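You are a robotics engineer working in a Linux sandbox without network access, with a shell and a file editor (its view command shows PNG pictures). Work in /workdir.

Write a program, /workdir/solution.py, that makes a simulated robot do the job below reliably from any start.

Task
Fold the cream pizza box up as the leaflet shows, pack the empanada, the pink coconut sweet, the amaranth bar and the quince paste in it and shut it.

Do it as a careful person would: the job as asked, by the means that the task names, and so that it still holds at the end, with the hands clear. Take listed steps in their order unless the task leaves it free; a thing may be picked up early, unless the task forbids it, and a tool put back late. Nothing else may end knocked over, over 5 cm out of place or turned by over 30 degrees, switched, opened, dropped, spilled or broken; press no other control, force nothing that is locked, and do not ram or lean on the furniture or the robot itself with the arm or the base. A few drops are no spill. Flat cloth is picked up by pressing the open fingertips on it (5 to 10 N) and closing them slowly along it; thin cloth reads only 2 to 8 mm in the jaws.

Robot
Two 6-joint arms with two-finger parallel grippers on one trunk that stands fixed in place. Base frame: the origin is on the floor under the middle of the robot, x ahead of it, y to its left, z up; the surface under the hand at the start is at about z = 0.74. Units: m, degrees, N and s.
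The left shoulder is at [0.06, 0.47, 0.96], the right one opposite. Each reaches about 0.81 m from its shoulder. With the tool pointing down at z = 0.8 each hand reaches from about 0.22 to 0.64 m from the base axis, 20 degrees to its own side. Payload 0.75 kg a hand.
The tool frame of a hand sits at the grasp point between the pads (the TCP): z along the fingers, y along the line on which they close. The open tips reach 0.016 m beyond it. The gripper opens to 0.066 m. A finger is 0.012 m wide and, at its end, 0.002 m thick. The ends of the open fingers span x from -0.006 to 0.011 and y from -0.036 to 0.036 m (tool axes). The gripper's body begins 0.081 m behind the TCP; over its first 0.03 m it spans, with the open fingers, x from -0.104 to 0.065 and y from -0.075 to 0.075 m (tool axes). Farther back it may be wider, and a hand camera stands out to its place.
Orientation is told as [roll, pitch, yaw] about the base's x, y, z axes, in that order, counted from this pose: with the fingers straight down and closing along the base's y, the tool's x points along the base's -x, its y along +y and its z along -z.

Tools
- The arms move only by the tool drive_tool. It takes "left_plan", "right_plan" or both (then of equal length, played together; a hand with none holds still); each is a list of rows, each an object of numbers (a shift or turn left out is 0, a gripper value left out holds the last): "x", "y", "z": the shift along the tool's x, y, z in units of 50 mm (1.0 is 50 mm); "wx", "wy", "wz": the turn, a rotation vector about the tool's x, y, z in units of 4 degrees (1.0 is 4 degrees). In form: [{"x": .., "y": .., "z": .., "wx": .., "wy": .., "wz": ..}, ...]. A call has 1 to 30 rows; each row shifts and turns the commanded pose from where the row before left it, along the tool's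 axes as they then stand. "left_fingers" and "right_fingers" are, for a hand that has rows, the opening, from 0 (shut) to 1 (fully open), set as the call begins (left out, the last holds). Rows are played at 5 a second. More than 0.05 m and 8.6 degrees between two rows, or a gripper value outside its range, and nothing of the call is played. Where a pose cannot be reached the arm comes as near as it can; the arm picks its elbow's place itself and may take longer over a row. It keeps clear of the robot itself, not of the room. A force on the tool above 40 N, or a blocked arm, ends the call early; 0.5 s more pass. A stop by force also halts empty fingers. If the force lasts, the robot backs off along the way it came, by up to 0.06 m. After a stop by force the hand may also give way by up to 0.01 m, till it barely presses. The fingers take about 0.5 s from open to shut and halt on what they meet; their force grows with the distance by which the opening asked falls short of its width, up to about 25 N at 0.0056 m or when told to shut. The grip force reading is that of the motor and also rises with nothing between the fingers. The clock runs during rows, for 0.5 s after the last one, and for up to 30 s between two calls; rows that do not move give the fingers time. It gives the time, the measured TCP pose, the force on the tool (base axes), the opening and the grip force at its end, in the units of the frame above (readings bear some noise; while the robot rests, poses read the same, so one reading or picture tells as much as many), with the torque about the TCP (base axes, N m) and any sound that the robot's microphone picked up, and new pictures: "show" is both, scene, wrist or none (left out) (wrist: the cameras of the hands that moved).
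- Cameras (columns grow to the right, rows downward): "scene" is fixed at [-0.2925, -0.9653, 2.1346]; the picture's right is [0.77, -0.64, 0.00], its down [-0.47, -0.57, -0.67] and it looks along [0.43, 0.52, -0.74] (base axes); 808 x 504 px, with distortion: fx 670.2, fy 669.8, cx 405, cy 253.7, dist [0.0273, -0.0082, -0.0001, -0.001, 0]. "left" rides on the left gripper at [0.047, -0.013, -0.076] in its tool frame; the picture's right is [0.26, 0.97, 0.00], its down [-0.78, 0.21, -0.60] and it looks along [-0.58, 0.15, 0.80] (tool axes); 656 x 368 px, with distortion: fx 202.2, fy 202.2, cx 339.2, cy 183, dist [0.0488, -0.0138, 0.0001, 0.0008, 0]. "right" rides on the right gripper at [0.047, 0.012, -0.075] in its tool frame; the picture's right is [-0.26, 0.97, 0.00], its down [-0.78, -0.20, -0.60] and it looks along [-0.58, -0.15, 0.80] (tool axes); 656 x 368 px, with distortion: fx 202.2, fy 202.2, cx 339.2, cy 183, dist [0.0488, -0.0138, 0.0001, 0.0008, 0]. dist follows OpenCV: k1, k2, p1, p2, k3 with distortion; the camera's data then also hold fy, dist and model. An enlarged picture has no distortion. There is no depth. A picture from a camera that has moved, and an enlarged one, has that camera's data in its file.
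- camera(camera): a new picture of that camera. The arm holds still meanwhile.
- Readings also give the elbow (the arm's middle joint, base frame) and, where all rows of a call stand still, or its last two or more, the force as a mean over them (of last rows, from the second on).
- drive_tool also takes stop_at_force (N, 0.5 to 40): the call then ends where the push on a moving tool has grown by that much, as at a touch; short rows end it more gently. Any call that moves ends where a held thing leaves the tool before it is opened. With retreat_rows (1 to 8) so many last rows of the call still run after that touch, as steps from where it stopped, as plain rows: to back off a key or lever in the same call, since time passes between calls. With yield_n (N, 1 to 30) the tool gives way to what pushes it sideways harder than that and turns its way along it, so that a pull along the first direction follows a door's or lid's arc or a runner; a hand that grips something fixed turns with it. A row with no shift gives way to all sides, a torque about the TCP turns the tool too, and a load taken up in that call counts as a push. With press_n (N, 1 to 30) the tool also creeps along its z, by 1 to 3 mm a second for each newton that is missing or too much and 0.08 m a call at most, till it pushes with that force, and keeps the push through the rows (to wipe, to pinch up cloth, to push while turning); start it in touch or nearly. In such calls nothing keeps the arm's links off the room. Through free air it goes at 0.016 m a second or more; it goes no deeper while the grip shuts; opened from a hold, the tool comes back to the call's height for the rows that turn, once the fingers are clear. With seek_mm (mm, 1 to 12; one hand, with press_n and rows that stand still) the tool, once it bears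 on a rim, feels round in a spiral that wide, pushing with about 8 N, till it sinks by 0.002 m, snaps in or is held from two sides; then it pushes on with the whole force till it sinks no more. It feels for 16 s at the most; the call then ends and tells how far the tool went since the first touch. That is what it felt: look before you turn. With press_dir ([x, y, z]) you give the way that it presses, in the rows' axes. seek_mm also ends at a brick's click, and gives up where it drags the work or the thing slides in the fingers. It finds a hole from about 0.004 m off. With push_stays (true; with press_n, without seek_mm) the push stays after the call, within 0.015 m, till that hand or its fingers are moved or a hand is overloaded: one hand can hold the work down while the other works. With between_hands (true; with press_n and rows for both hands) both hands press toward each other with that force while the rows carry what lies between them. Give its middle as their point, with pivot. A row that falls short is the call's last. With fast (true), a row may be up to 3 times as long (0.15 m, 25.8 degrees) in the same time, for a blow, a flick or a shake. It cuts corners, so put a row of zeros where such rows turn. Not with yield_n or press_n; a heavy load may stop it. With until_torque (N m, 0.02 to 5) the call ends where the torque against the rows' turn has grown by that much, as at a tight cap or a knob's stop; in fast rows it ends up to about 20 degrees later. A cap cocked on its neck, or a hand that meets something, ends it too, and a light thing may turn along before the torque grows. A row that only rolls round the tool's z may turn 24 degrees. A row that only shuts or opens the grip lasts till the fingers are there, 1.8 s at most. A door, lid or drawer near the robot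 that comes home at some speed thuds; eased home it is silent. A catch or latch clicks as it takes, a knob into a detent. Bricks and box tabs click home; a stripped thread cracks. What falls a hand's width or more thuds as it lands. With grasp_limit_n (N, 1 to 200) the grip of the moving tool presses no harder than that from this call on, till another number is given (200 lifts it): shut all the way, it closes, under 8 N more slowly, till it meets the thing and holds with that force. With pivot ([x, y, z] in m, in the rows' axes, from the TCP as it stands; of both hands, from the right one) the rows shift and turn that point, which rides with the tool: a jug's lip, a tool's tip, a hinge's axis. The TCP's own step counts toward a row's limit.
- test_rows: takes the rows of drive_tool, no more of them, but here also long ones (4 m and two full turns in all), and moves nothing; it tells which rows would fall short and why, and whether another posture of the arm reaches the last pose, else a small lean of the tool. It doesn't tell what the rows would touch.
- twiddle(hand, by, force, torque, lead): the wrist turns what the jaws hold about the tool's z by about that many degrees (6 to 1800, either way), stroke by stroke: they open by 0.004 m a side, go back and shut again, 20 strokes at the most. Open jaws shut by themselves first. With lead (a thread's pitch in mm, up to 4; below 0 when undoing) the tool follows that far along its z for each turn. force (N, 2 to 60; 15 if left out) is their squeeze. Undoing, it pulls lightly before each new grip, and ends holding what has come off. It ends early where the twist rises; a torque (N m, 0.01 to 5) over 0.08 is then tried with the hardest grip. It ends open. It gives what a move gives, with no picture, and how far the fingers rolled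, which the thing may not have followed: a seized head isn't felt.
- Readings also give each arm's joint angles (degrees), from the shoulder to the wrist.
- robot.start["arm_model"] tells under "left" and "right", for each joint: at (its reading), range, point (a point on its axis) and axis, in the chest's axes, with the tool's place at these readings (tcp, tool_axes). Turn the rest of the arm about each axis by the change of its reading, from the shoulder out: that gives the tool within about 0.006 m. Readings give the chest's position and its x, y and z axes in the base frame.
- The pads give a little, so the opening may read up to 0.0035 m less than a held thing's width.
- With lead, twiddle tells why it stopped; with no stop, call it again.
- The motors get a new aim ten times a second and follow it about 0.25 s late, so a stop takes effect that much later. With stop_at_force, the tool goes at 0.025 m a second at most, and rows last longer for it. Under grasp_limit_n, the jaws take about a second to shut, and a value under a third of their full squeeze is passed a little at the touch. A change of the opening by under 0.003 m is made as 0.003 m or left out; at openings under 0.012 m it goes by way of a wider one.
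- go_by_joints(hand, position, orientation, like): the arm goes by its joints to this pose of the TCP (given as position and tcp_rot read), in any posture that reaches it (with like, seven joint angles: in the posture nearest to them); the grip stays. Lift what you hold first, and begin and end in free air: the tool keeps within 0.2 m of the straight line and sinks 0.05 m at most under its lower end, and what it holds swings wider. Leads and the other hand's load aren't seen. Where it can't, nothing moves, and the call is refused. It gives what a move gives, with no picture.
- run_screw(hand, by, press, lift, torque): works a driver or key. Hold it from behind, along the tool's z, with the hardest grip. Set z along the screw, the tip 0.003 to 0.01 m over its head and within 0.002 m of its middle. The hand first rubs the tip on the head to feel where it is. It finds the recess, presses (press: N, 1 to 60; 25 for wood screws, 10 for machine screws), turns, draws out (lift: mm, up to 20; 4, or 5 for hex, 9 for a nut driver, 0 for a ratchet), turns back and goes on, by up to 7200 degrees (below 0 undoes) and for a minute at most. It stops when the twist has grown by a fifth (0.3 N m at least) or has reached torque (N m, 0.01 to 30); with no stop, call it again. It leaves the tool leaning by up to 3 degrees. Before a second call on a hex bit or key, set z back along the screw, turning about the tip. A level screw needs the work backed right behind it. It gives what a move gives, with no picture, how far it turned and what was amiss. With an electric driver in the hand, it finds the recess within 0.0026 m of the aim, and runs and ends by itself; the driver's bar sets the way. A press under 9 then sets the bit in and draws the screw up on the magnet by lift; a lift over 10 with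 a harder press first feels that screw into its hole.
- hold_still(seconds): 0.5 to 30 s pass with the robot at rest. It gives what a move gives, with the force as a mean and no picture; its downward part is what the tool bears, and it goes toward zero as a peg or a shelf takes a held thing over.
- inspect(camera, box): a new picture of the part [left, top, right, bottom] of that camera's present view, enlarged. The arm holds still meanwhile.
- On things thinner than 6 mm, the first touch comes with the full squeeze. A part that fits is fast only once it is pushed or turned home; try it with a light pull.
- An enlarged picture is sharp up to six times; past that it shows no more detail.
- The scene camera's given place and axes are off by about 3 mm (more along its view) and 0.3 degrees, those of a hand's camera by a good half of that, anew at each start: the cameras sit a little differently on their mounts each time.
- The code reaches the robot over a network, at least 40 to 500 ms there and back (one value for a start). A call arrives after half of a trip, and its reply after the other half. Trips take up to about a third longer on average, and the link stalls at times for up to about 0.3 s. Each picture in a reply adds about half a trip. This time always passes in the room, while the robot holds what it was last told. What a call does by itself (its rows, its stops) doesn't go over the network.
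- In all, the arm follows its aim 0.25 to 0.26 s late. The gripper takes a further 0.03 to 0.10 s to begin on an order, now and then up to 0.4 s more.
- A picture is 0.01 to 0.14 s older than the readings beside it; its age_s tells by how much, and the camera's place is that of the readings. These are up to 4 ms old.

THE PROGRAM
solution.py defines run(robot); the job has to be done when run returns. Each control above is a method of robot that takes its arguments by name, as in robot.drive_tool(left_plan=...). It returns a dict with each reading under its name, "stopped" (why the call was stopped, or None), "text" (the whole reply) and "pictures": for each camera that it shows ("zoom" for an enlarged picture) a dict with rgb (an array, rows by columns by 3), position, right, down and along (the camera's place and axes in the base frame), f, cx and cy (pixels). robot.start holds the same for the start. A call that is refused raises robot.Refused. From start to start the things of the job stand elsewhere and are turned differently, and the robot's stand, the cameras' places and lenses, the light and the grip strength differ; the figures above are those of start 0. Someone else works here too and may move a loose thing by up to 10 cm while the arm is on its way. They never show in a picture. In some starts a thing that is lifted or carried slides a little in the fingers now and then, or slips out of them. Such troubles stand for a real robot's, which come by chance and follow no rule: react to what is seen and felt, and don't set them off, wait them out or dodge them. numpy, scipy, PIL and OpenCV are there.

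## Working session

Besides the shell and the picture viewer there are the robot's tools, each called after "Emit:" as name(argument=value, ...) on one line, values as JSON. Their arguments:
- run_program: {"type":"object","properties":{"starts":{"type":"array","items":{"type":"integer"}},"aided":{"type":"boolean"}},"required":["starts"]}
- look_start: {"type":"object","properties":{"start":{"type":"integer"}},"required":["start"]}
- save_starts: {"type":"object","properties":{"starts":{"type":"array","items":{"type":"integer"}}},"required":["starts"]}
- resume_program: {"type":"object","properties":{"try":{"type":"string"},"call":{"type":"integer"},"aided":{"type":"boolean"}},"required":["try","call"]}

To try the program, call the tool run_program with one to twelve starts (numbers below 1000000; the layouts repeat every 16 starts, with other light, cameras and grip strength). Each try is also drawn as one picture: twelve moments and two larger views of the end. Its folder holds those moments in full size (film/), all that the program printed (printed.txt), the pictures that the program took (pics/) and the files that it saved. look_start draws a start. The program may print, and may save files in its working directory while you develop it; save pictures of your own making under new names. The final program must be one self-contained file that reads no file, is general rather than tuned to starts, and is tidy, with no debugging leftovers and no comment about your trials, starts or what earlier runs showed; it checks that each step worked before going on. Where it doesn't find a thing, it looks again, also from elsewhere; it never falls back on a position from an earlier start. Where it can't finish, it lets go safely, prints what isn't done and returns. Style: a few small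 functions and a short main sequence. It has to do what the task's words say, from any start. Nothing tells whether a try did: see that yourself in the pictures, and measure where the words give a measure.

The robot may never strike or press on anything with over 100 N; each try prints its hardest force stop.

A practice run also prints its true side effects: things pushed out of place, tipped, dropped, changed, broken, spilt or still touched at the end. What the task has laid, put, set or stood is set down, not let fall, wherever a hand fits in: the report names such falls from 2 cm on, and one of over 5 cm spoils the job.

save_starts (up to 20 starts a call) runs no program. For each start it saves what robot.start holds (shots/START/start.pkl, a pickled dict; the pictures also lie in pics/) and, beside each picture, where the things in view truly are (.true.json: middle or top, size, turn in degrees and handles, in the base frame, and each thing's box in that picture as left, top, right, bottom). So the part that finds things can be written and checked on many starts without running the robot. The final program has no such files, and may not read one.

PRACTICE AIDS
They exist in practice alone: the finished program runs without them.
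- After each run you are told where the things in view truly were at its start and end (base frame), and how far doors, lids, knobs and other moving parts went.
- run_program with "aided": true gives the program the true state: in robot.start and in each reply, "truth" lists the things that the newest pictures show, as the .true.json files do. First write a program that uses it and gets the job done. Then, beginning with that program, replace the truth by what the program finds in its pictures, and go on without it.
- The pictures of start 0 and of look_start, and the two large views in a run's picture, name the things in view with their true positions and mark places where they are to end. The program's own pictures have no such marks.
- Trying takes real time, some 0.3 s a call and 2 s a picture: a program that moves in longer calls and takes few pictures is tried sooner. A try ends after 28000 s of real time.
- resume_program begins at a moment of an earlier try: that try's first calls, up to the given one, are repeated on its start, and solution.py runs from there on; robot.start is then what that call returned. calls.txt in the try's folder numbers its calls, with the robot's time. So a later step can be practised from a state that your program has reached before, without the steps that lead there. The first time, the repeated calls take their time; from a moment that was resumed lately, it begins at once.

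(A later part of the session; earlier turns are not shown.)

```bash
cd /workdir && cat src/7_food.py src/8_main.py
```

```text
# ---------------------------------------------------------------- the food

def oblong(length, width):
    return np.array([(1, 1), (-1, 1), (-1, -1), (1, -1)]) * [length / 2, width / 2]


def arc(radii, span, y=0):
    return np.array([cs(angle) * radii + [0, y] for angle in range(0, span + 1, 15)])


# A tint is (red - green, green - blue) / red. The place is in the box; the lean keeps it within reach.
Food = namedtuple('Food', 'name top symmetry tints plain place lean')
FOODS = [
    Food('empanada', arc([39.5, 37], 180, -18.5), 360, [(0.28, 0.3), (0.33, 0.34)], 0.45, (-31, 35), 18),
    Food('amaranth bar', oblong(70, 36), 180, [(0.12, 0.215)], 0.25, (32, 38), 18),
    Food('pink coconut sweet', arc([23, 23], 345), 1, [(0.2, -0.11), (0.28, -0.15)], 0.4, (-27, -36), 8),
    Food('quince paste', oblong(50, 36), 180,
         [(0.7, 0.08), (0.62, 0.07), (0.54, 0.02), (0.46, -0.02), (0.38, -0.04), (0.3, -0.04)], 0.5, (32, -35), 8)]
BOARD = 9
WOOD_AND_CARD = [(0.2, 0.19), (0.24, 0.19), (0.04, 0.05), (0.1, 0.1)]
LOOKOUTS = [(350, -290, 210, 180, 10, 0), (470, -290, 190, 180, 10, 0), (400, -200, 170, -90, 18, 90),
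            (340, -260, 200, -60, 8, -40), (400, -60, 150, -90, 18, 90)]


def likeness(view, food):
    """For each pixel, the chance that it shows this food."""
    red, green, blue = cv2.split(cv2.GaussianBlur(view.rgb, (0, 0), 1))
    tint = np.stack([red - green, green - blue], -1) / (red[..., None] + 2)
    near = lambda tints: np.exp(-np.min([((tint - own) ** 2).sum(-1) for own in tints], axis=0) / 0.003)
    total = sum(near(other.tints) for other in FOODS) + near(WOOD_AND_CARD) + 0.01
    return (near(food.tints) / total * view.clear).astype(np.float32)


def spot(view, food, near, reach):
    """How plainly the food is seen within reach of a point and on its level, and the pose of its underside."""
    steps = np.arange(-reach - 50, reach + 51, 2.0)
    ground = np.stack([*np.meshgrid(steps, steps), np.full((len(steps),) * 2, 14)], -1) + near
    table = view.sample(likeness(view, food), view.project(ground)) * (apply(inv(view.T), ground)[..., 2] > 25)
    fits = []
    for yaw in range(0, food.symmetry, 4):
        corners = np.round(8 * food.top @ turn(Z, yaw)[:2, :2].T + 400).astype(np.int32)
        shape = cv2.fillConvexPoly(np.zeros((51, 51), np.uint8), corners, 1, shift=4)
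        around = cv2.dilate(shape, np.ones((13, 13))) - shape
        template = shape / shape.sum() - 1.5 * around / around.sum()
        _, best, _, cell = cv2.minMaxLoc(cv2.matchTemplate(table, template.astype(np.float32), cv2.TM_CCORR))
        fits.append((best, 2 * cell[0] - reach, 2 * cell[1] - reach, yaw))
    best, x, y, yaw = max(fits)
    return best, pose(near + [x, y, 0], turn(Z, yaw))


def locate(view, food, near, reach):
    """The food's pose, if it is plainly seen or fairly well seen just where it was expected."""
    score, T = spot(view, food, near, reach)
    return T if score > food.plain * (0.6 if np.linalg.norm(T[:3, 3] - near) < 12 else 1) else None


def grasp(food, T, ahead):
    """Tool pose that takes the food across its width, with the camera looking roughly along a bearing."""
    look = 0 if cs(heading(T) - ahead)[0] > 0 else 180
    return post(T, 0, 0, 4.5, look + 180, food.lean, look)


def hover(arm, food):
    """Find the food and stop above it, where it is seen to lie still; give the pose that takes it."""
    for lookout in LOOKOUTS * 2:
        arm.travel(post(on_table(0, 0), *lookout), 130, grip=66)
        T, ahead = locate(arm.view(), food, np.array([450, -230, TABLE + BOARD]), 260), 30
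        for _ in range(3):
            if T is None:
                break
            goal = grasp(food, T, ahead)
            arm.travel(up(goal, 55), 90)
            T, ahead = locate(arm.view(), food, T[:3, 3], 120), heading(-goal)
            if T is not None and gap(grasp(food, T, ahead), goal)[0] < 15:
                return grasp(food, T, ahead)
    raise Mishap(f'the {food.name} cannot be found')


def holding(arm):
    return 12 < arm.width < 58


def take(arm, food):
    """Feel with the open fingers whether the food lies on the board or lower, and take it gently."""
    goal = hover(arm, food)
    arm.move([up(goal, 30), goal], step=8)
    arm.move(up(goal, -10), step=2.5)
    if arm.T[2, 3] < goal[2, 3] - 7:
        goal = up(goal @ pose([-4, 0, 0]), -7.5)
    arm.move(goal, rest=1)
    arm.move(goal, grip=0, limit=4, rest=7)
    arm.move(up(goal, 30), step=8)
    return goal


def set_down(arm, T):
    arm.move(up(T, 10), step=10)
    arm.move(T, step=3, rest=1)
    arm.move(T, grip=arm.width + 8, rest=3)
    arm.move([T @ pose([0, 0, -30]), up(T @ pose([0, 0, -30]), 45)], step=10)


def seat(box, food, z=3):
    return box.T @ pose([*food.place, z], turn(Z, 90))


def put(arm, box, food):
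    """Carry the food low up to the box, lift it over the front wall, see how it sits in the fingers and set it down."""
    at = lambda z, v=food.place[1]: grasp(food, seat(box, food, z) @ pose((v - food.place[1]) * X), heading(box.T) + 90)
    if look(arm, box) and apply(inv(box.T), arm.T[:3, 3])[1] < -140:
        path = [at(39, -145), at(62, -140), at(62)]
    else:
        path = [up(arm.goal, at(62)[2, 3] - arm.goal[2, 3]), at(62)]
    if holding(arm):
        arm.move(path, step=18)
        require(look(arm, box), 'the box is not where it was')
        arm.move(at(62), step=18)
    if holding(arm):
        above = seat(box, food, 62)[:3, 3]
        seen = locate(arm.view(), food, above, 24)
        shift = pose(np.zeros(3) if seen is None else above - seen[:3, 3] + (arm.T - arm.goal)[:3, 3] * [1, 1, 0])
        arm.move(shift @ at(62))
        set_down(arm, shift @ at(3))


def packed(view, box, food):
    """Whether the food lies in the box, clear of the wings, the flap and the places of the food that follows."""
    outline = lambda each, T: apply(inv(box.T) @ T, np.insert(each.top, 2, 0, axis=1))[:, :2].astype(np.float32)
    T = locate(view, food, seat(box, food)[:3, 3], 110)
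    if T is None:
        return False
    later = FOODS[[each.name for each in FOODS].index(food.name) + 1:]
    overlaps = [cv2.intersectConvexConvex(outline(food, T), outline(each, seat(box, each)))[0] for each in later]
    u, v = outline(food, T).T
    return np.abs(u).max() < 72 and -70 < v.min() and v.max() < 88 and sum(overlaps) < 30


def missing(arm, box, foods):
    """Which of these foods are not seen to be packed from any of several places."""
    for stance in ((0, -20, 140, -90, 8, 90), (35, -35, 90, -90, 8, 90), (-30, 0, 110, -90, 18, 90)):
        if foods:
            arm.travel(post(box.T, *stance), grip=66)
            require(look(arm, box), 'the box is not where it was')
            view = arm.view()
            foods = [food for food in foods if not packed(view, box, food)]
    return foods


def pack_one(arm, box, food):
    for _ in range(4):
        taken = take(arm, food)
        try:
            put(arm, box, food)
        except Mishap:
            if holding(arm):
                arm.travel(up(taken, 30), 90)
                set_down(arm, taken)
            raise
        if packed(arm.view(), box, food) or not missing(arm, box, [food]):
            return
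    raise Mishap(f'the {food.name} is not in the box')


# ---------------------------------------------------------------- the steps

SIDES_PLACE, FRONT_PLACE, ROLL_PLACE, LID_PLACE = on_table(400, 125), on_table(385, 45), on_table(385, 20), on_table(395, -45)


def bend(box, name, least, action, tries=3):
    """Work on a panel until it is seen to stand at the least angle; action is told how often it has failed."""
    for failures in range(tries):
        if box[name] >= least:
            return
        box.working = [name]
        action(failures)
    require(box[name] >= least, f'the {name} does not stay folded')


def calibrate_left(left, right, box):
    park(right)
    calibrate(left, box, 30, 4)
    bring(left, box, SIDES_PLACE, (25, 8))
    calibrate(left, box, 30)


def calibrate_right(left, right, box):
    bring(left, box, SIDES_PLACE)
    park(left)
    calibrate(right, box, 0.7)
    right.calibrated, before = False, box.copy()
    require(look(left, box) and gap(box.T, before.T)[0] < 6, 'the blank has been moved')
    right.calibrated = True
    box.adopt(before)


def fold_sides(left, right, box):
    bring(left, box, SIDES_PLACE)
    park(right)
    bend(box, 'right side', 8, lambda _: crimp(left, box, 'right side', 1, 55))
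    bend(box, 'left side', 8, lambda _: crimp(left, box, 'left side', -1, 30))
    left.travel(post(box.T, -20, 130, 100, 90, 10, -90))
    hold(right, box, -65, 22)
    bend(box, 'left side', 74, lambda again: sweep(left, box, 'left side', -1, 139 + 4 * again, 25, 58, 8, 8))
    bend(box, 'right side', 74, lambda again: sweep(left, box, 'right side', 1, 139 + 4 * again, 25, 60, 15, -17))
    for wall in ('left', 'right'):
        bend(box, f'{wall} back ear', 50, lambda _: turn_ear(left, box, wall, 135, 38))


def fold_front_ears(left, right, box):
    bring(left, box, FRONT_PLACE)
    hold(left, box, 42, 15)
    for wall in ('left', 'right'):
        box.expect(f'{wall} back ear', 68, 6)
    bend(box, 'inner wall', 22, lambda _: crimp(right, box, 'inner wall', -1, most=38, pitch=12), 6)
    for wall in ('left', 'right'):
        bend(box, f'{wall} front ear', 68, lambda again: turn_ear(right, box, wall, 135 + 5 * again, 42))
        nudge(right, box, wall)
    hold(left, box, 42, 24, 24)
    bend(box, 'inner wall', 68, lambda _: curl_front(right, box))


def fold_front(left, right, box):
    if clicked(left):
        return
    bring(left, box, ROLL_PLACE)
    hold(left, box, 42, 24, 24)
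    try:
        roll_front(right, box)
        press_front(left, right, box)
    finally:
        for name, angle in (LOCKED if clicked(left) else SPRUNG).items():
            box.expect(name, angle, *((0.7, 0) if clicked(left) else (6, 2)))


def fold_back_ears(left, right, box):
    bring(left, box, ROLL_PLACE, (20, 6))
    left.travel(post(box.T, -40, 160, 100, 90, 20), 90)
    hold(right, box, -8, 20, lean=32)
    for wall in ('left', 'right'):
        bend(box, f'{wall} back ear', 82, lambda again: pinch_ear(left, box, wall, 150 + 5 * again))


def fold_lid_panels(left, right, box):
    bring(left, box, LID_PLACE)
    park(right)
    bend(box, 'right wing', 8, lambda _: crimp(left, box, 'right wing', 1, 240))
    bend(box, 'flap', 8, lambda _: crimp(left, box, 'flap', 1))
    bend(box, 'left wing', 8, lambda _: crimp(left, box, 'left wing', -1, 240))
    left.travel(post(box.T, 0, 300, 100, 90, 10))
    hold(right, box, 146, 22, lean=33)
    bend(box, 'left wing', 89, lambda again: sweep(left, box, 'left wing', 1, 155 + 5 * again, 5, 258, 8, 4))
    bend(box, 'right wing', 89, lambda again: sweep(left, box, 'right wing', -1, 155 + 5 * again, 5, 258, 15, -15))
    bend(box, 'flap', 48, lambda again: sweep(left, box, 'flap', 1, 104 + 5 * again, 10))
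    left.travel(post(box.T, 0, 300, 100, 90, 10))


def open_lid(left, right, box):
    if box['back wall'] < 5:
        bring(left, box, LID_PLACE, (18, 6))
        left.travel(post(box.T, 0, 300, 100, 90, 10))
    hold(right, box, 10, 15, lean=28)
    bend(box, 'back wall', 14, lambda _: lift_lid(left, box))
    bend(box, 'back wall', 35, lambda _: prop_lid(left, box))
    inspect(right, box)


def pack(left, right, box):
    park(left)
    foods = missing(right, box, FOODS)
    if len(foods) == len(FOODS):
        bring(right, box, LID_PLACE, (30, 10))
    for food in foods:
        pack_one(right, box, food)
    require(not missing(right, box, FOODS), 'not all of the food is in the box')


def shut(left, right, box):
    box.working = ['back wall', 'lid']
    swing_lid(left, right, box)
    tuck_lid(left, right, box)
    right.wait(10)
    inspect(right, box)
    require(box['back wall'] > 82 and box['back wall'] + box['lid'] > 175, 'the lid does not stay shut')


STEPS = [(calibrate_left, 'bringing the blank within reach'), (calibrate_right, 'calibrating both arms'),
         (fold_sides, 'the side walls and back ears'), (fold_front_ears, 'the front ears'), (fold_front, 'the front wall'),
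         (fold_back_ears, 'squaring the back ears'), (fold_lid_panels, 'the wings and the flap'), (open_lid, 'the back wall'),
         (pack, 'packing'), (shut, 'shutting the lid')]


def withdraw(left, right):
    """Let go, draw both hands back along their fingers and park them."""
    for arm in (left, right):
        with suppress(Mishap):
            arm.move(arm.T, grip=arm.width + 20, limit=200, rest=2)
            arm.move(arm.T @ pose([0, 0, -50]), step=10)
    for arm in (left, right):
        with suppress(Mishap):
            park(arm)


def attempt(step, left, right, box):
    """Do a step; after a mishap let go, look afresh and try again."""
    for failures in range(4):
        try:
            if failures and step is not calibrate_left:
                find(left, box)
            step(left, right, box)
            return True
        except Mishap as mishap:
            print(f'{step.__name__}: {mishap}')
            withdraw(left, right)
    return False


def run(robot):
    left, right = Arm(robot, 'left'), Arm(robot, 'right')
    left.other, right.other = right, left
    box = Box(on_table(430, 100))
    for done, (step, _) in enumerate(STEPS):
        if not attempt(step, left, right, box):
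            return print('Not done: ' + '; '.join(words for _, words in STEPS[done:]))
    print('The box is folded, packed and shut.')
```

```bash
cd /workdir && cat src/4_box.py src/dev.py
```

```text
# ---------------------------------------------------------------- the box

def mirrored(half):
    return half + [(-u, v) for u, v in reversed(half)]


def list_panels():
    """Each panel of the flat blank: its parent, a point on its crease, its outward bearing and its outline."""
    panels = {
        'floor': (None, (0, 0), 0, mirrored([(81.5, -86.5), (81.5, 86.7)])),
        'front wall': ('floor', (0, -86.5), -90, mirrored([(82.6, -135.6), (82.6, -86.5)])),
        'wall top': ('front wall', (0, -135.6), -90, mirrored([(78.7, -142.4), (78.7, -135.6)])),
        'inner wall': ('wall top', (0, -142.4), -90, mirrored(
            [(28, -190.8), (28, -193.8), (61, -193.8), (61, -190.8), (75.5, -190.8), (78.7, -142.4)])),
        'back wall': ('floor', (0, 86.7), 90, mirrored([(81.5, 86.7), (81.5, 135.6)])),
        'lid': ('back wall', (0, 135.6), 90, mirrored([(77.3, 135.6), (77.3, 299)])),
        'flap': ('lid', (0, 299), 90, mirrored([(72.3, 299), (60.9, 339.2)])),
    }
    for name, s in (('left', -1), ('right', 1)):
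        out, side = 90 - 90 * s, f'{name} side'
        placed = lambda outline: [(s * u, v) for u, v in outline[::s]]
        panels[side] = ('floor', (s * 81.5, 0), out, placed([(81.5, -83.2), (130.7, -83.2), (130.7, 83.2), (81.5, 83.2)]))
        panels[f'{name} front ear'] = (side, (s * 106, -83.2), -90, placed(
            [(84.5, -83.2), (84.5, -144.2), (118.6, -144.2), (128.7, -123.5), (128.7, -83.2)]))
        panels[f'{name} back ear'] = (side, (s * 106, 83.2), 90, placed(
            [(84.5, 83.2), (128.7, 83.2), (128.7, 119), (118.6, 138.6), (84.5, 138.6)]))
        panels[f'{name} wing'] = ('lid', (s * 77.3, 217), out, placed(
            [(77.3, 140.2), (88, 143.8), (98, 152.2), (109, 168), (118, 186), (118, 275), (77.3, 291.5)]))
    return panels


PANELS = list_panels()
NAMES = list(PANELS)
PARENTS = [NAMES.index(parent) if parent else -1 for parent, *_ in PANELS.values()]
CREASES = [(np.r_[point, 1.5], np.cross(np.r_[cs(out), 0], Z)) for _, point, out, _ in PANELS.values()]


def draw_blank():
    blank = np.full((1400, 1400), -1, np.int16)
    for i, (*_, outline) in enumerate(PANELS.values()):
        cv2.fillPoly(blank, [np.round(2 * np.array(outline) + 700).astype(np.int32)], i)
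    return blank


BLANK = draw_blank()


def panel_at(points):
    """Which panel holds these points of the flat blank; -1 for none."""
    cells = np.clip(np.round(2 * points[..., :2] + 700), 0, 1399).astype(int)
    return BLANK[cells[..., 1], cells[..., 0]]


def list_edges():
    """Short pieces of the outlines: panel, middle, half the piece, outward normal, and the crease it lies on or 0."""
    edges = []
    for i, (*_, outline) in enumerate(PANELS.values()):
        corners = np.c_[outline, np.full(len(outline), 1.5)]
        for a, b in zip(corners, np.roll(corners, -1, axis=0)):
            count, out = round(np.linalg.norm(b - a) / 11), np.cross(unit(b - a), Z)
            for k in range(count):
                middle = a + (b - a) * (k + 0.5) / count
                j = panel_at(middle + 1.2 * out)
                crease = max(i, j) if j >= 0 and PARENTS[max(i, j)] == min(i, j) else 0
                edges.append((i, middle, (b - a) / count / 2, out, crease))
    return [np.array(column) for column in zip(*edges)]


EDGES = list_edges()


OFFSETS = np.arange(-40, 40.1, 0.5)
Fit = namedtuple('Fit', 'score found spread support')


class Box:
    """What is believed about the box: its pose, each crease's angle, the doubt about that angle,
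    its slack, by which it may change between two looks, and which panels are being worked on."""

    def __init__(self, T):
        self.T, self.angles, self.working = T, np.zeros(len(NAMES)), []
        self.doubts, self.slacks = np.full(len(NAMES), 0.3), np.zeros(len(NAMES))

    def __getitem__(self, name):
        return self.angles[NAMES.index(name)]

    def copy(self):
        return deepcopy(self)

    def adopt(self, other):
        self.T, self.angles, self.doubts = on_table(*other.T[:2, 3], heading(other.T)), other.angles, other.doubts

    def expect(self, name, angle=None, doubt=10, slack=2):
        i = NAMES.index(name)
        self.angles[i], self.doubts[i], self.slacks[i] = self.angles[i] if angle is None else angle, doubt, slack

    def frames(self):
        """For each panel, the pose that takes its points from the flat blank to where they are."""
        frames = [self.T]
        for parent, crease, angle in zip(PARENTS[1:], CREASES[1:], self.angles[1:]):
            frames.append(frames[parent] @ about(*crease, angle))
        return np.array(frames)

    def depths(self, eye, rays):
        """How far each ray from the eye goes till it meets each panel."""
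        depths = []
        for i, frame in enumerate(self.frames()):
            start, along = apply(inv(frame), eye), rays @ frame[:3, :3]
            depth = (1.5 - start[2]) / np.where(np.abs(along[:, 2]) < 1e-6, 1e-6, along[:, 2])
            depths.append(np.where((depth > 0) & (panel_at(start + depth[:, None] * along) == i), depth, np.inf))
        return np.array(depths).T

    def outline(self, eye):
        """The pieces of edge seen from the eye: panel, middle, half the piece, outward direction, and
        whether card gives way to something else there (1), the reverse (-1), or only the shade changes (0)."""
        panel, middle, half, out, crease = EDGES
        frames = self.frames()[panel]
        half, out = (np.einsum('nij,nj->ni', frames[:, :3, :3], v) for v in (half, out))
        middle = np.einsum('nij,nj->ni', frames[:, :3, :3], middle) + frames[:, :3, 3]
        ray = unit(middle - eye)
        slant = -(ray * frames[:, :3, 2]).sum(1)
        facing = np.sign(slant)[:, None] * frames[:, :3, 2]
        cut = (crease == 0) & ((ray * out).sum(1) < -0.25)
        across = unit(np.cross(half, ray))
        across *= np.sign((across * (out - cut[:, None] * facing)).sum(1))[:, None]
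        inset = np.where((crease > 0) & (slant > 0), 1.5 * np.tan(np.radians(self.angles[crease].clip(0, 110)) / 2), 0)
        near = middle + 1.5 * facing - inset[:, None] * out
        others = np.arange(len(NAMES)) != panel[:, None]
        front = np.where(others, self.depths(eye, unit(near - eye)), np.inf).min(1)
        seen = front > np.linalg.norm(near - eye, axis=1) - 1
        backed = np.isfinite(np.where(others, self.depths(eye, unit(middle + 3.5 * across - eye)), np.inf).min(1))
        faces = seen & (cut | (np.abs(slant) > 0.15)) & ((crease == 0) | (self.angles[crease] > 35))
        rims = seen & cut & backed & (self.angles[panel] > 10)
        kind = np.where(cut | ~backed, 1, 0)
        return [np.concatenate([a[faces], b[rims]]) for a, b in zip(
            (panel, near, half, across, kind), (panel, middle - 1.5 * facing, half, across, -kind))]

    def motions(self, panel, points):
        """How points on the panels move per mm or degree of the pose and of each crease."""
        frames, motions = self.frames(), np.zeros((len(panel), 6 + len(NAMES), 3))
        motions[:, :3] = self.T[:3, :3].T
        motions[:, 3:6] = np.radians(np.cross(self.T[:3, :3].T, (points - self.T[:3, 3])[:, None]))
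        while panel.any():
            for i in set(panel) - {0}:
                pivot, axis = apply(frames[i], CREASES[i][0]), frames[i][:3, :3] @ CREASES[i][1]
                motions[panel == i, 6 + i] = np.radians(np.cross(axis, points[panel == i] - pivot))
            panel = np.take(PARENTS, panel).clip(0)
        return motions

    def evidence(self, view):
        """For each piece of edge in view: the log odds of its lying at each offset across itself, how the
        offset changes with the pose and the angles, its panel and its kind."""
        pieces = self.outline(view.T[:3, 3])
        pixel = view.project(pieces[1])
        along = view.project(pieces[1] + pieces[2]) - pixel
        keep = (np.abs(pixel / view.rgb.shape[1::-1] - 0.5) < 0.53).all(1) & (np.linalg.norm(along, axis=1) > 1.2)
        keep &= apply(inv(view.T), pieces[1])[:, 2] > 25
        panel, middle, _, across, kind, pixel, along = (a[keep] for a in (*pieces, pixel, along))
        normal = unit(along[:, ::-1] * [1, -1])
        normal *= np.sign(((view.project(middle + across) - pixel) * normal).sum(1))[:, None]
        spots = (pixel[:, None, None] + np.linspace(-0.8, 0.8, 5)[:, None, None] * along[:, None, None]
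                 + OFFSETS[:, None] * normal[:, None, None])
        reach = 1.1 * normal[:, None, None]
        step = (view.sample(view.card, spots - reach) - view.sample(view.card, spots + reach)).mean(1)
        step /= view.sample(view.light, spots).mean(1) + 1
        step = np.where(kind[:, None] == 0, 0.6 * np.abs(step), kind[:, None] * step)
        odds = np.log(0.4 + (np.maximum(step, 0) / 0.045) ** 2) * np.where(kind == 0, 0.4, 1)[:, None]
        odds *= view.sample(view.clear, spots).min(1) > 0.99
        moved = view.project(middle[:, None] + 0.1 * self.motions(panel, middle)) - pixel[:, None]
        return odds, (moved * normal[:, None]).sum(2) / 0.1, panel, kind

    def track(self, views, play, blurs=(1, 0.4, 0.1)):
        """Fit the pose, which may be off by play (three shifts, three turns), and the angles to pictures."""
        doubts, change = np.r_[play, self.doubts], np.zeros(6 + len(NAMES))
        for blur in blurs:
            odds, slopes, panel, kind = (np.concatenate(a) for a in zip(*[self.evidence(view) for view in views]))
            if len(odds) < 8:
                return Fit(-99, 0, np.diag(np.square(play)), np.zeros(len(NAMES)))
            step = scan(odds, slopes, -change, doubts, blur)
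            step, weights, information = polish(odds, slopes, -change, doubts, blur, step)
            self.T, self.angles, change = self.T @ twist(step), self.angles + step[6:], change + step
        spread, at = np.linalg.inv(information), odds[np.arange(len(odds)), cell(slopes @ step)]
        self.doubts = np.sqrt(np.diag(spread))[6:]
        counted = (at != 0) & (kind != 0)
        hits, pieces = (np.bincount(panel[counted], w[counted], len(NAMES)) for w in (weights > 0.25, np.ones(len(at))))
        score = rate(odds, slopes, step[None], np.ones(len(odds)))[0] - surprise(change, doubts)
        return Fit(score, hits.sum() / (pieces.sum() + 4), spread[:6, :6], hits / (pieces + 2))

    def searched(self, view, reach, turns):
        """A copy, moved to where its silhouette best fits the card seen on the table."""
        def grid(half):
            steps = np.arange(-half, half + 1, 4.0)
            return np.stack([*np.meshgrid(steps, steps), np.zeros((len(steps),) * 2)], -1)

        eye, size = view.T[:3, 3], 400
        ground = grid(size) + self.T[:3, 3]
        shape = np.isfinite(self.depths(eye, unit(ground.reshape(-1, 3) - eye))).any(1).reshape(ground.shape[:2])
        around = cv2.dilate(shape.astype(np.uint8), np.ones((13, 13))) - shape
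        template = (shape / shape.sum() - around / around.sum()).astype(np.float32)
        like_card = np.clip((view.card / view.light - 0.17) / 0.08, -1, 1) * view.clear
        ground = grid(size + reach) + self.T[:3, 3]
        table = view.sample(like_card, view.project(ground)) * (apply(inv(view.T), ground)[..., 2] > 25)
        fits = []
        for yaw in range(-turns, turns + 1, 3):
            turned = cv2.warpAffine(template, cv2.getRotationMatrix2D((size / 4, size / 4), -yaw, 1), template.shape)
            _, best, _, cell = cv2.minMaxLoc(cv2.matchTemplate(table, turned, cv2.TM_CCORR))
            fits.append((best, yaw, *(self.T[:2, 3] + 4 * np.array(cell) - reach)))
        _, yaw, x, y = max(fits)
        moved = self.copy()
        moved.T = on_table(x, y, heading(self.T) + yaw)
        return moved


def cell(offsets):
    return np.clip(np.round((offsets - OFFSETS[0]) * 2), 0, len(OFFSETS) - 1).astype(int)


def surprise(change, doubts):
    return 3 * np.log1p((change / doubts) ** 2 / 5).sum(-1)


def rate(odds, slopes, trials, widths):
    """How well trial changes of state lay the edges where the picture has them, each edge blurred by a width."""
    rows, levels = np.arange(len(odds)), 0.9 * 1.5 ** np.arange(7)
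    blurred = np.array([cv2.GaussianBlur(np.exp(odds), (0, 1), 2 * level) for level in levels])
    table = np.log(blurred[np.abs(np.log(widths[:, None] / levels)).argmin(1), rows]).clip(None, 2.2)
    table[:, [0, -1]] = 0
    return 0.5 * table[rows, cell(trials @ slopes.T)].sum(1)


def scan(odds, slopes, prior, doubts, blur):
    """Try out places on the table, then each crease's angle in turn, allowing for what is not settled yet."""
    change, loose = np.zeros(len(doubts)), doubts * blur
    creases = [[i] for i in range(6, len(doubts)) if np.abs(slopes[:, i] * doubts[i]).max() > 1]
    for group in [[0, 1, 5]] + creases:
        grid = np.stack(np.meshgrid(*[np.linspace(-3, 3, 91 if len(group) == 1 else 21)] * len(group)), -1)
        trials = np.tile(change, (grid.size // len(group), 1))
        trials[:, group] += grid.reshape(-1, len(group)) * doubts[group] * max(blur, 0.4)
        loose[group] *= 0.12
        widths = np.sqrt(((slopes * loose) ** 2).sum(1) + 0.8)
        change = trials[(rate(odds, slopes, trials, widths) - surprise(trials - prior, doubts)).argmax()]
    return change


def polish(odds, slopes, prior, doubts, blur, change):
    """Settle all of the state together on the nearest edges. Also gives each edge's weight and the information."""
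    tilt = np.linalg.norm((slopes * doubts * blur)[:, 2:5], axis=1)
    for share in (1, 0.7, 0.5, 0.3, 0.2, 0.1, 0, 0):
        width, miss = (1 + share * (1.5 + tilt))[:, None], OFFSETS - (slopes @ change)[:, None]
        belief = (np.exp(odds) - 1.2).clip(0, 400) * np.exp(-0.5 * (miss / width) ** 2) / (5 * width)
        belief /= belief.sum(1, keepdims=True) + 1.5
        information = slopes.T @ (slopes * belief.sum(1)[:, None]) / 2 + np.diag(doubts ** -2.0)
        pull = slopes.T @ (belief * miss).sum(1) / 2 + (prior - change) / doubts ** 2
        change = change + np.linalg.solve(information, pull)
    return change, belief.sum(1), information




# ================================================================ development hooks
import os, pickle, sys, time
np.set_printoptions(precision=1, suppress=True, linewidth=250)
LOG = open('log.txt', 'a')
def log(*a): print(*a, file=LOG, flush=True)
SH = dict(zip(NAMES, '- FW WT IW BW LID LF SL FL BL WL SR FR BR WR'.split()))
D = dict(truth={}, fresh=set(), G=None, n=0, time=0, T=None, said=np.zeros(len(NAMES)))
RESCUE, RESCUE_FOOD, STOP, MISHAPS = False, False, None, 2
def tname(n): return 'cream pizza box ' + {'flap': 'lid flap', 'left wing': 'left lid wing', 'right wing': 'right lid wing'}.get(n, n)
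def where(skip=('look', 'approach', 'inspect', 'bend', '<lambda>', 'run', 'call', 'play', 'move', 'travel', 'send', 'dump', 'note', 'wait')):
    f, out = sys._getframe(1), []
    while f:
        c = f.f_code.co_name
        if f.f_code.co_filename == where.__code__.co_filename and c not in skip and not c.startswith('dev_'):
            k = f.f_locals.get('name', f.f_locals.get('wall', '')) if len(out) == 0 else ''
            out.append(c + (':' + SH.get(k, k)[:4] if isinstance(k, str) and k else ''))
        f = f.f_back
    return out[0] if out else ''
class Spy:
    def __init__(s, robot): s.robot, s.start, s.Refused = robot, robot.start, robot.Refused; s.note(robot.start)
    def note(s, r):
        D['time'] = r.get('time', D['time']); D['reply'] = r
        T = {t['name']: t for t in r.get('truth', [])}
        D['truth'].update(T); D['fresh'] |= set(T)
        if 'cream pizza box' in T:
            b = T['cream pizza box']; yaw = np.radians(b['yaw'])
            A, B = [(0, 0)], [b['centre'][:2]]
            for n, p in {'left side': (-81.5, 0), 'right side': (81.5, 0), 'front wall': (0, -86.5), 'back wall': (0, 86.7)}.items():
                if tname(n) in T: A.append(p); B.append(T[tname(n)]['pivot'][:2])
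            A, B = np.array(A), 1000 * np.array(B); a, c = A - A.mean(0), B - B.mean(0)
            if len(A) > 2: yaw = np.clip(np.arctan2((a[:, 0] * c[:, 1] - a[:, 1] * c[:, 0]).sum(), (a * c).sum()), yaw - .0087, yaw + .0087)
            R = turn(Z, np.degrees(yaw)); D['T'] = pose(np.r_[B.mean(0) - R[:2, :2] @ A.mean(0), TABLE], R)
        if r.get('stopped'): log('  STOP', where(), r['stopped'][:70])
        for l in r.get('text', '').split('\n'):
            if 'heard' in l or 'short' in l: log('  TEXT', D['time'], l[:160])
    def __getattr__(s, n):
        def dev_call(**k):
            try: r = getattr(s.robot, n)(**k)
            except s.Refused as e: log('  REFUSED', where(), str(e)[:200]); raise
            s.note(r); return r
        return dev_call
def true_angles(): return np.array([D['truth'].get(tname(n), {}).get('now', 0.) for n in NAMES])
def said(every=False):
    A = true_angles(); s = ' '.join('%s%d' % (SH[n], round(a)) for n, a, o in zip(NAMES, A, D['said']) if abs(a - o) > 2.5 or every and abs(a) > 2)
    D['said'] = np.where(np.abs(A - D['said']) > 2.5, A, D['said']); return s
TRACE = open('trace.txt', 'a')
call0 = Arm.call
def dev_traced(arm, control, **k):
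    out = call0(arm, control, **k); r = D['reply']; f = sys._getframe(1)
    while f.f_code.co_name in ('call', 'play', 'move', 'travel', 'send', 'wait', 'dev_traced'): f = f.f_back
    s = '%6.1f %s:%d %s%s' % (r['time'], where(), f.f_lineno, arm.hand[0], {'drive_tool': len(k.get(arm.hand + '_plan', [])), 'go_by_joints': 'J'}.get(control, 'W'))
    if D['T'] is not None and D['G'] is not None:
        B = inv(D['G'] @ D['T']); I = lambda v: ','.join('%.0f' % x for x in v); P = lambda v: '%.0f,%.0f,%.1f' % tuple(v)
        A = true_angles(); old = D.get('traced', 0 * A); D['traced'] = np.where(np.abs(A - old) > 1, A, old); b = np.r_[D['T'][:2, 3], heading(D['T'])]
        s += ' +[%s] -[%s] w%.1f g%.0f F[%s]' % (P(apply(B, arm.tip(1))), P(apply(B, arm.tip(-1))), arm.width, r[arm.hand + '_grasp_force'], I(r[arm.hand + '_ft_force']))
        s += ' |F|%.0f/%.0f ' % tuple(np.linalg.norm(r[a.hand + '_ft_force']) for a in (arm, arm.other))
        s += ' '.join('%s%d' % (SH[n], round(a)) for n, a, o in zip(NAMES, A, old) if abs(a - o) > 1)
        if np.abs((b - D.get('box', 0 * b)) / [1.5, 1.5, 1]).max() > 1: s += ' box' + I(b); D['box'] = b
    print(s, out[:40], file=TRACE, flush=True); return out
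Arm.call = dev_traced
view0 = Arm.view
def dev_view(arm):
    p = arm.robot.camera(camera=arm.hand)['pictures'][arm.hand]; C = arm.T @ inv(arm.fk(arm.q))
    v = View(p, arm.gains, C, arm.mount); D.setdefault('views', []).append(((p, arm.gains, C, arm.mount), arm.hand, arm.q, arm.width)); return v
Arm.view = dev_view
def dump(kind, **k):
    os.makedirs('data', exist_ok=True); D['n'] += 1
    pickle.dump(dict(k, views=D['views'], true=D['T'], G=D['G'], A=true_angles(), fresh=np.array([tname(n) in D['fresh'] for n in NAMES]), truth=D['truth'], tag=where()), open('data/%03d_%s.pkl' % (D['n'], kind), 'wb'))
look0 = look
def dev_look(arm, box, *a, **k):
    D['views'], D['fresh'] = [], set(); prior = box.copy()
    ok = look0(arm, box, *a, **k)
    dump('look', prior=prior.__dict__, args=(a, k))
    if D['T'] is None: log(D['n'], where(), ok); return ok
    T, A = D['G'] @ D['T'], true_angles(); fresh = np.array([tname(n) in D['fresh'] for n in NAMES])
    e, da = untwist(inv(T) @ box.T)[[0, 1, 5]], (box.angles - A) * fresh
    bad = not ok or np.abs(e / [3, 3, 1.7]).max() > 1 or np.abs(da).max() > 6
    moved = untwist(inv(prior.T) @ T)[[0, 1, 5]]; s = said()
    if bad or s or np.abs(moved / [5, 5, 2.5]).max() > 1:
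        log(D['n'], where(), s, *(['moved %s' % moved.round().astype(int)] if np.abs(moved / [5, 5, 2.5]).max() > 1 else []),
            *(['| OFF' if ok else '| LOST', e.round().astype(int), *['%s%+d' % (SH[n], d) for n, d in zip(NAMES, da) if abs(d) > 6]] if bad else []))
    if RESCUE and bad:
        box.T, box.angles, box.doubts = T, np.where(fresh, A, box.angles), np.where(fresh, np.minimum(box.doubts, 2), box.doubts); return True
    return ok
look = dev_look
locate0 = locate
def true_food(food):
    t = D['truth'].get(food.name)
    return None if t is None else D['G'] @ pose([1000 * t['centre'][0], 1000 * t['centre'][1], 1000 * t['foot_top_z'][0]], turn(Z, t['yaw']))
def dev_locate(view, food, near, reach):
    D['views'] = D['views'][-1:]; score, _ = spot(view, food, near, reach); T = locate0(view, food, near, reach); R = true_food(food)
    dump('food', food=food.name, near=near, reach=reach)
    if R is None: log(D['n'], where(), food.name[:4], '%.2f' % score, None if T is None else T[:3, 3].round()); return T
    e = None if T is None else untwist(inv(R) @ T)[[0, 1, 2, 5]]
    if e is not None: e[3] = (e[3] + 90) % 180 - 90 if food.symmetry > 1 else 0
    if (e is None) != (where() == 'packed' and np.abs(apply(inv(D['G'] @ D['T']), R[:3, 3])).max() > 80) or e is not None and np.abs(e / [4, 4, 4, 6]).max() > 1 or where() == 'packed' and score > .2: log(D['n'], where(), food.name[:4], '%.2f' % score, None if e is None else e.round().astype(int), apply(inv(D['G'] @ D['T']), R[:3, 3]).round().astype(int), round(heading(R)))
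    return R if RESCUE_FOOD and food.name in D['fresh'] and (e is None or np.abs(e / [5, 8, 4, 8]).max() > 1) else T
locate = dev_locate
take0, put0 = take, put
def dev_take(arm, food): T = take0(arm, food); log('  width %.1f z %.1f' % (arm.width, apply(T, TIP)[2] - TABLE)); return T
take = dev_take
calibrate0 = calibrate
def dev_calibrate(arm, box, play, *a):
    D['views'] = []; before = box.T
    try: calibrate0(arm, box, play, *a)
    finally:
        dump('cal', before=before, play=play, start={k: v for k, v in arm.robot.start.items() if k != 'truth'})
        if D['T'] is not None and play > 5: D['G'] = box.T @ inv(D['T'])
        log('cal', arm.hand, arm.offsets, untwist(arm.mount), *([untwist(inv(D['T']) @ box.T)[[0, 1, 5]]] if D['T'] is not None else []))
calibrate = dev_calibrate
def zoom(robot, box, half=130):
    c = D['scene']; v = apply(box.T, [0, 0, 20]) / 1000 - c['position']; z = v @ c['along']
    u, w, h = c['cx'] + c['f'] * (v @ c['right']) / z, c['cy'] + c['f'] * (v @ c['down']) / z, c['f'] * half / 1000 / z
    robot.inspect(camera='scene', box=[int(max(0, u - h * 1.6)), int(max(0, w - h)), int(min(808, u + h * 1.6)), int(min(504, w + h))])
def mark(name, left, right, box):
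    left.robot.camera(camera='scene'); r = left.robot.hold_still(seconds=0.5)
    log('MARK', name, r['time'], *([D['T'][:2, 3].round(), round(heading(D['T'])), said(True)] if D['T'] is not None else []), time.strftime('%M:%S'))
    state = dict(name=name, arms=[{k: v for k, v in a.__dict__.items() if k not in ('robot', 'other')} for a in (left, right)], box=box.__dict__, D={k: v for k, v in D.items() if k not in ('views', 'reply')})
    pickle.dump(state, open('/workdir/tmp/marks/%.1f_%.4f.pkl' % (r['time'], r['left_position'][0]), 'wb'))
def resumed(robot):
    s = robot.start
    off = lambda f: abs(float(f.split('_')[0]) - s['time']) + 1000 * abs(float(f.split('_')[1][:-4]) - s['left_position'][0])
    f = min(os.listdir('/workdir/tmp/marks'), key=off); assert off(f) < 1.5, f
    m = pickle.load(open('/workdir/tmp/marks/' + f, 'rb')); D.update(m['D'])
    left, right, box = Arm.__new__(Arm), Arm.__new__(Arm), Box(np.eye(4)); box.__dict__.update(m['box'])
    for a, b, d in zip((left, right), (right, left), m['arms']): a.__dict__.update(dict(calibrated=True), **d, robot=robot, other=b)
    return left, right, box, m['name']
def run(robot):
    robot = Spy(robot); names = [s.__name__ for s, _ in STEPS]; first = 0
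    if robot.start['time'] > 0:
        left, right, box, name = resumed(robot); first = names.index(name) + 1
    else:
        left, right = Arm(robot, 'left'), Arm(robot, 'right'); left.other, right.other = right, left
        box = Box(on_table(430, 100)); D['scene'] = {k: v for k, v in robot.start['pictures']['scene'].items() if k != 'rgb'}
    def dev_step(step):
        def dev_wrapped(*a):
            try: step(*a)
            except Mishap as e:
                import traceback
                zoom(robot, box); robot.camera(camera='scene')
                log('MISHAP', e, '<'.join('%s:%d' % (f.name, f.lineno) for f in traceback.extract_tb(e.__traceback__)[:0:-1] if f.name not in ('require', '<lambda>') and f.name[:4] != 'dev_'), said(True))
                D['mishaps'] = D.get('mishaps', 0) + 1
                if D['mishaps'] > MISHAPS: raise StopIteration
                raise
        dev_wrapped.__name__ = step.__name__
        if step.__name__ == 'calibrate_left': globals()['calibrate_left'] = dev_wrapped
        return dev_wrapped
    for step, _ in STEPS[first:]:
        try:
            if not attempt(dev_step(step), left, right, box): return log('FAILED', step.__name__)
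        except StopIteration: return log('FAILED', step.__name__)
        mark(step.__name__, left, right, box)
        if step.__name__ == STOP: break
    zoom(robot, box)
```

```bash
cd /workdir && ls runs | tail -12 && cat runs/067_start23/log.txt | tail -30 && cat tr.sh && grep -n "crimp:WL" runs/067_start23/trace.txt | head -30
```

```text
063_start7
064_start15
065_start15
066_start15
067_start16
067_start18
067_start20
067_start23
067_start24
067_start26
067_start27
067_start29
MARK fold_sides 363.2 [405. 118.] 0 SL76 FL-10 BL76 SR75 FR-11 BR76 51:17
31 crimp:IW BL62 BR64
32 crimp:IW IW14
34 crimp:IW IW27
36 turn_ear:left FL78 | OFF [0 0 0] FL+13
37 nudge:left  | OFF [0 0 0] FL+13
38 turn_ear:righ SL86 | OFF [1 0 0] FL+10
39 turn_ear:righ FR80 | OFF [0 1 0] FL+12 FR+11
40 nudge:righ  | OFF [1 1 0] FR+11
41 hold SL83 SR84 BR61 | OFF [ 1 -1  0] FL+15
42 curl_front  | OFF [ 1 -1  0] FL+15
43 curl_front FW10 WT3 IW89 | OFF [0 0 0] FL+16
MARK fold_front_ears 556.9 [383.  50.] -1 FW10 WT3 IW89 SL83 FL78 BL60 SR84 FR80 BR61 55:34
44 bring  | OFF [0 0 0] FL+9
  STOP roll_front stopped in row 2 (right hand): the held thing left the tool; the comma
  STOP roll_front stopped in row 2 (right hand): the held thing left the tool; the comma
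48 press_front FW90 WT60 IW120 SL88 FL90 SR88 FR90
  TEXT 652.8 heard: click, click
  STOP press_front stopped in row 2 (right hand): the force on the tool passed its limit 
MISHAP the right hand met something play:258<move:249<press_front:1013<fold_front:1348 FW90 WT79 IW100 SL89 FL90 BL60 SR89 FR90 BR61
MARK fold_front 686.4 [382.  21.] -1 FW90 WT79 IW100 SL89 FL90 BL60 SR89 FR90 BR61 58:06
52 pinch_ear:left BL88
54 pinch_ear:righ BR90
MARK fold_back_ears 746.4 [382.  21.] -1 FW90 WT79 IW100 SL89 FL90 BL88 SR90 FR90 BR90 59:18
56 bring  moved [2 6 1]
58 crimp:WR WR13
60 crimp:LF LF12
MISHAP the left wing does not stay folded bend:1295<fold_lid_panels:1367 FW90 WT79 IW100 LF12 SL89 FL90 BL88 SR90 FR90 BR90 WR13
MISHAP the left wing does not stay folded bend:1295<fold_lid_panels:1367 FW90 WT79 IW100 LF12 SL89 FL90 BL88 SR90 FR90 BR90 WR13
FAILED fold_lid_panels
#!/bin/bash
# tr.sh RUNDIR regex
grep -E "$2" /workdir/runs/$1/trace.txt | awk '!/ lJ | rJ /' | sed -E 's/^ *[0-9.]+ [a-z_]+//; s/stopped in row.*/STOP/; s/ \|F\|[0-9]+\// H/' | cut -c1-140
340: 822.8 crimp:WL:699 l20 +[-59,241,86.5] -[-125,241,83.8] w65.9 g0 F[8,-8,-3] |F|11/1  
341: 825.3 crimp:WL:702 l3 +[-60,241,13.9] -[-126,241,11.4] w65.9 g0 F[-0,-0,4] |F|4/2  
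342: 826.5 crimp:WL:845 l3 +[-61,241,4.0] -[-126,242,1.3] w65.9 g0 F[2,-2,4] |F|5/2  
343: 827.2 crimp:WL:846 l1 +[-61,242,2.9] -[-127,242,0.2] w66.1 g0 F[3,-0,18] |F|18/2  
344: 829.0 crimp:WL:849 l6 +[-60,242,2.8] -[-116,242,0.3] w56.0 g9 F[-8,9,19] |F|22/2  
345: 830.9 crimp:WL:849 l4 +[-61,242,2.8] -[-106,242,10.3] w46.3 g0 F[-1,2,13] |F|14/2  
346: 832.3 crimp:WL:849 l4 +[-61,242,3.2] -[-101,242,18.4] w42.7 g0 F[-6,3,14] |F|15/1  
347: 833.5 crimp:WL:855 l3 +[-61,242,3.0] -[-118,243,14.9] w58.3 g0 F[7,-8,4] |F|12/1  
348: 834.5 crimp:WL:856 l2 +[-62,242,7.6] -[-124,243,20.5] w63.4 g0 F[4,-4,-7] |F|9/1  
349: 836.1 crimp:WL:859 l5 +[-57,239,53.3] -[-122,239,66.5] w66.1 g0 F[-1,1,-7] |F|7/1  
350: 837.5 crimp:WL:861 l4 +[23,238,78.5] -[-42,238,91.7] w66.1 g0 F[-10,6,-0] |F|12/1  
351: 838.2 crimp:WL:708 l1 +[23,237,78.6] -[-42,237,91.8] w66.1 g0 F[-11,7,-0] |F|13/2  
352: 841.0 crimp:WL:699 l5 +[-57,237,86.1] -[-123,237,83.6] w66.1 g0 F[7,-9,-3] |F|12/1  
353: 843.2 crimp:WL:702 l3 +[-58,239,15.2] -[-124,239,12.6] w66.1 g0 F[2,-1,5] |F|5/1  
354: 844.4 crimp:WL:845 l3 +[-60,241,4.1] -[-127,241,1.6] w66.1 g0 F[2,-2,5] |F|5/1  
355: 845.2 crimp:WL:846 l1 +[-61,242,2.6] -[-127,242,0.1] w66.1 g0 F[3,-3,20] |F|20/2  
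356: 846.9 crimp:WL:849 l6 +[-60,242,2.7] -[-117,243,0.5] w56.2 g9 F[-6,8,19] |F|22/1  
357: 848.8 crimp:WL:849 l4 +[-60,243,2.9] -[-106,243,10.4] w46.6 g0 F[-4,6,14] |F|16/1  
358: 850.2 crimp:WL:849 l4 +[-60,242,3.2] -[-100,243,18.7] w43.0 g0 F[-6,6,16] |F|18/1  
359: 851.5 crimp:WL:855 l3 +[-60,243,3.1] -[-117,243,15.0] w58.5 g0 F[6,-7,6] |F|10/1  box391,-44,-1 
360: 852.5 crimp:WL:856 l2 +[-62,244,5.8] -[-123,244,18.8] w62.5 g0 F[1,-1,-7] |F|7/0  
361: 854.3 crimp:WL:859 l6 +[-57,241,51.6] -[-122,241,64.8] w66.1 g0 F[-2,1,-7] |F|7/1  
362: 855.7 crimp:WL:861 l4 +[19,240,78.2] -[-46,240,91.6] w66.1 g0 F[-10,8,0] |F|13/1  
363: 856.5 crimp:WL:708 l1 +[20,240,78.3] -[-45,240,91.9] w66.1 g0 F[-10,6,1] |F|12/0  
364: 859.1 crimp:WL:699 l5 +[-60,241,86.9] -[-126,242,84.4] w66.1 g0 F[7,-7,-3] |F|11/0  
365: 861.4 crimp:WL:702 l3 +[-60,240,15.2] -[-126,241,12.8] w66.1 g0 F[1,-2,4] |F|5/1  
366: 862.6 crimp:WL:845 l3 +[-61,241,2.8] -[-127,241,0.5] w66.1 g0 F[-1,2,5] |F|6/0  
367: 863.4 crimp:WL:846 l1 +[-60,241,2.7] -[-125,241,0.2] w65.9 g0 F[4,-2,20] |F|20/1  
368: 865.2 crimp:WL:849 l6 +[-59,241,2.6] -[-116,242,0.5] w56.9 g9 F[-6,6,16] |F|18/1  
369: 866.9 crimp:WL:849 l3 +[-60,241,2.9] -[-106,241,10.0] w46.4 g0 F[1,-0,13] |F|13/1  
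```

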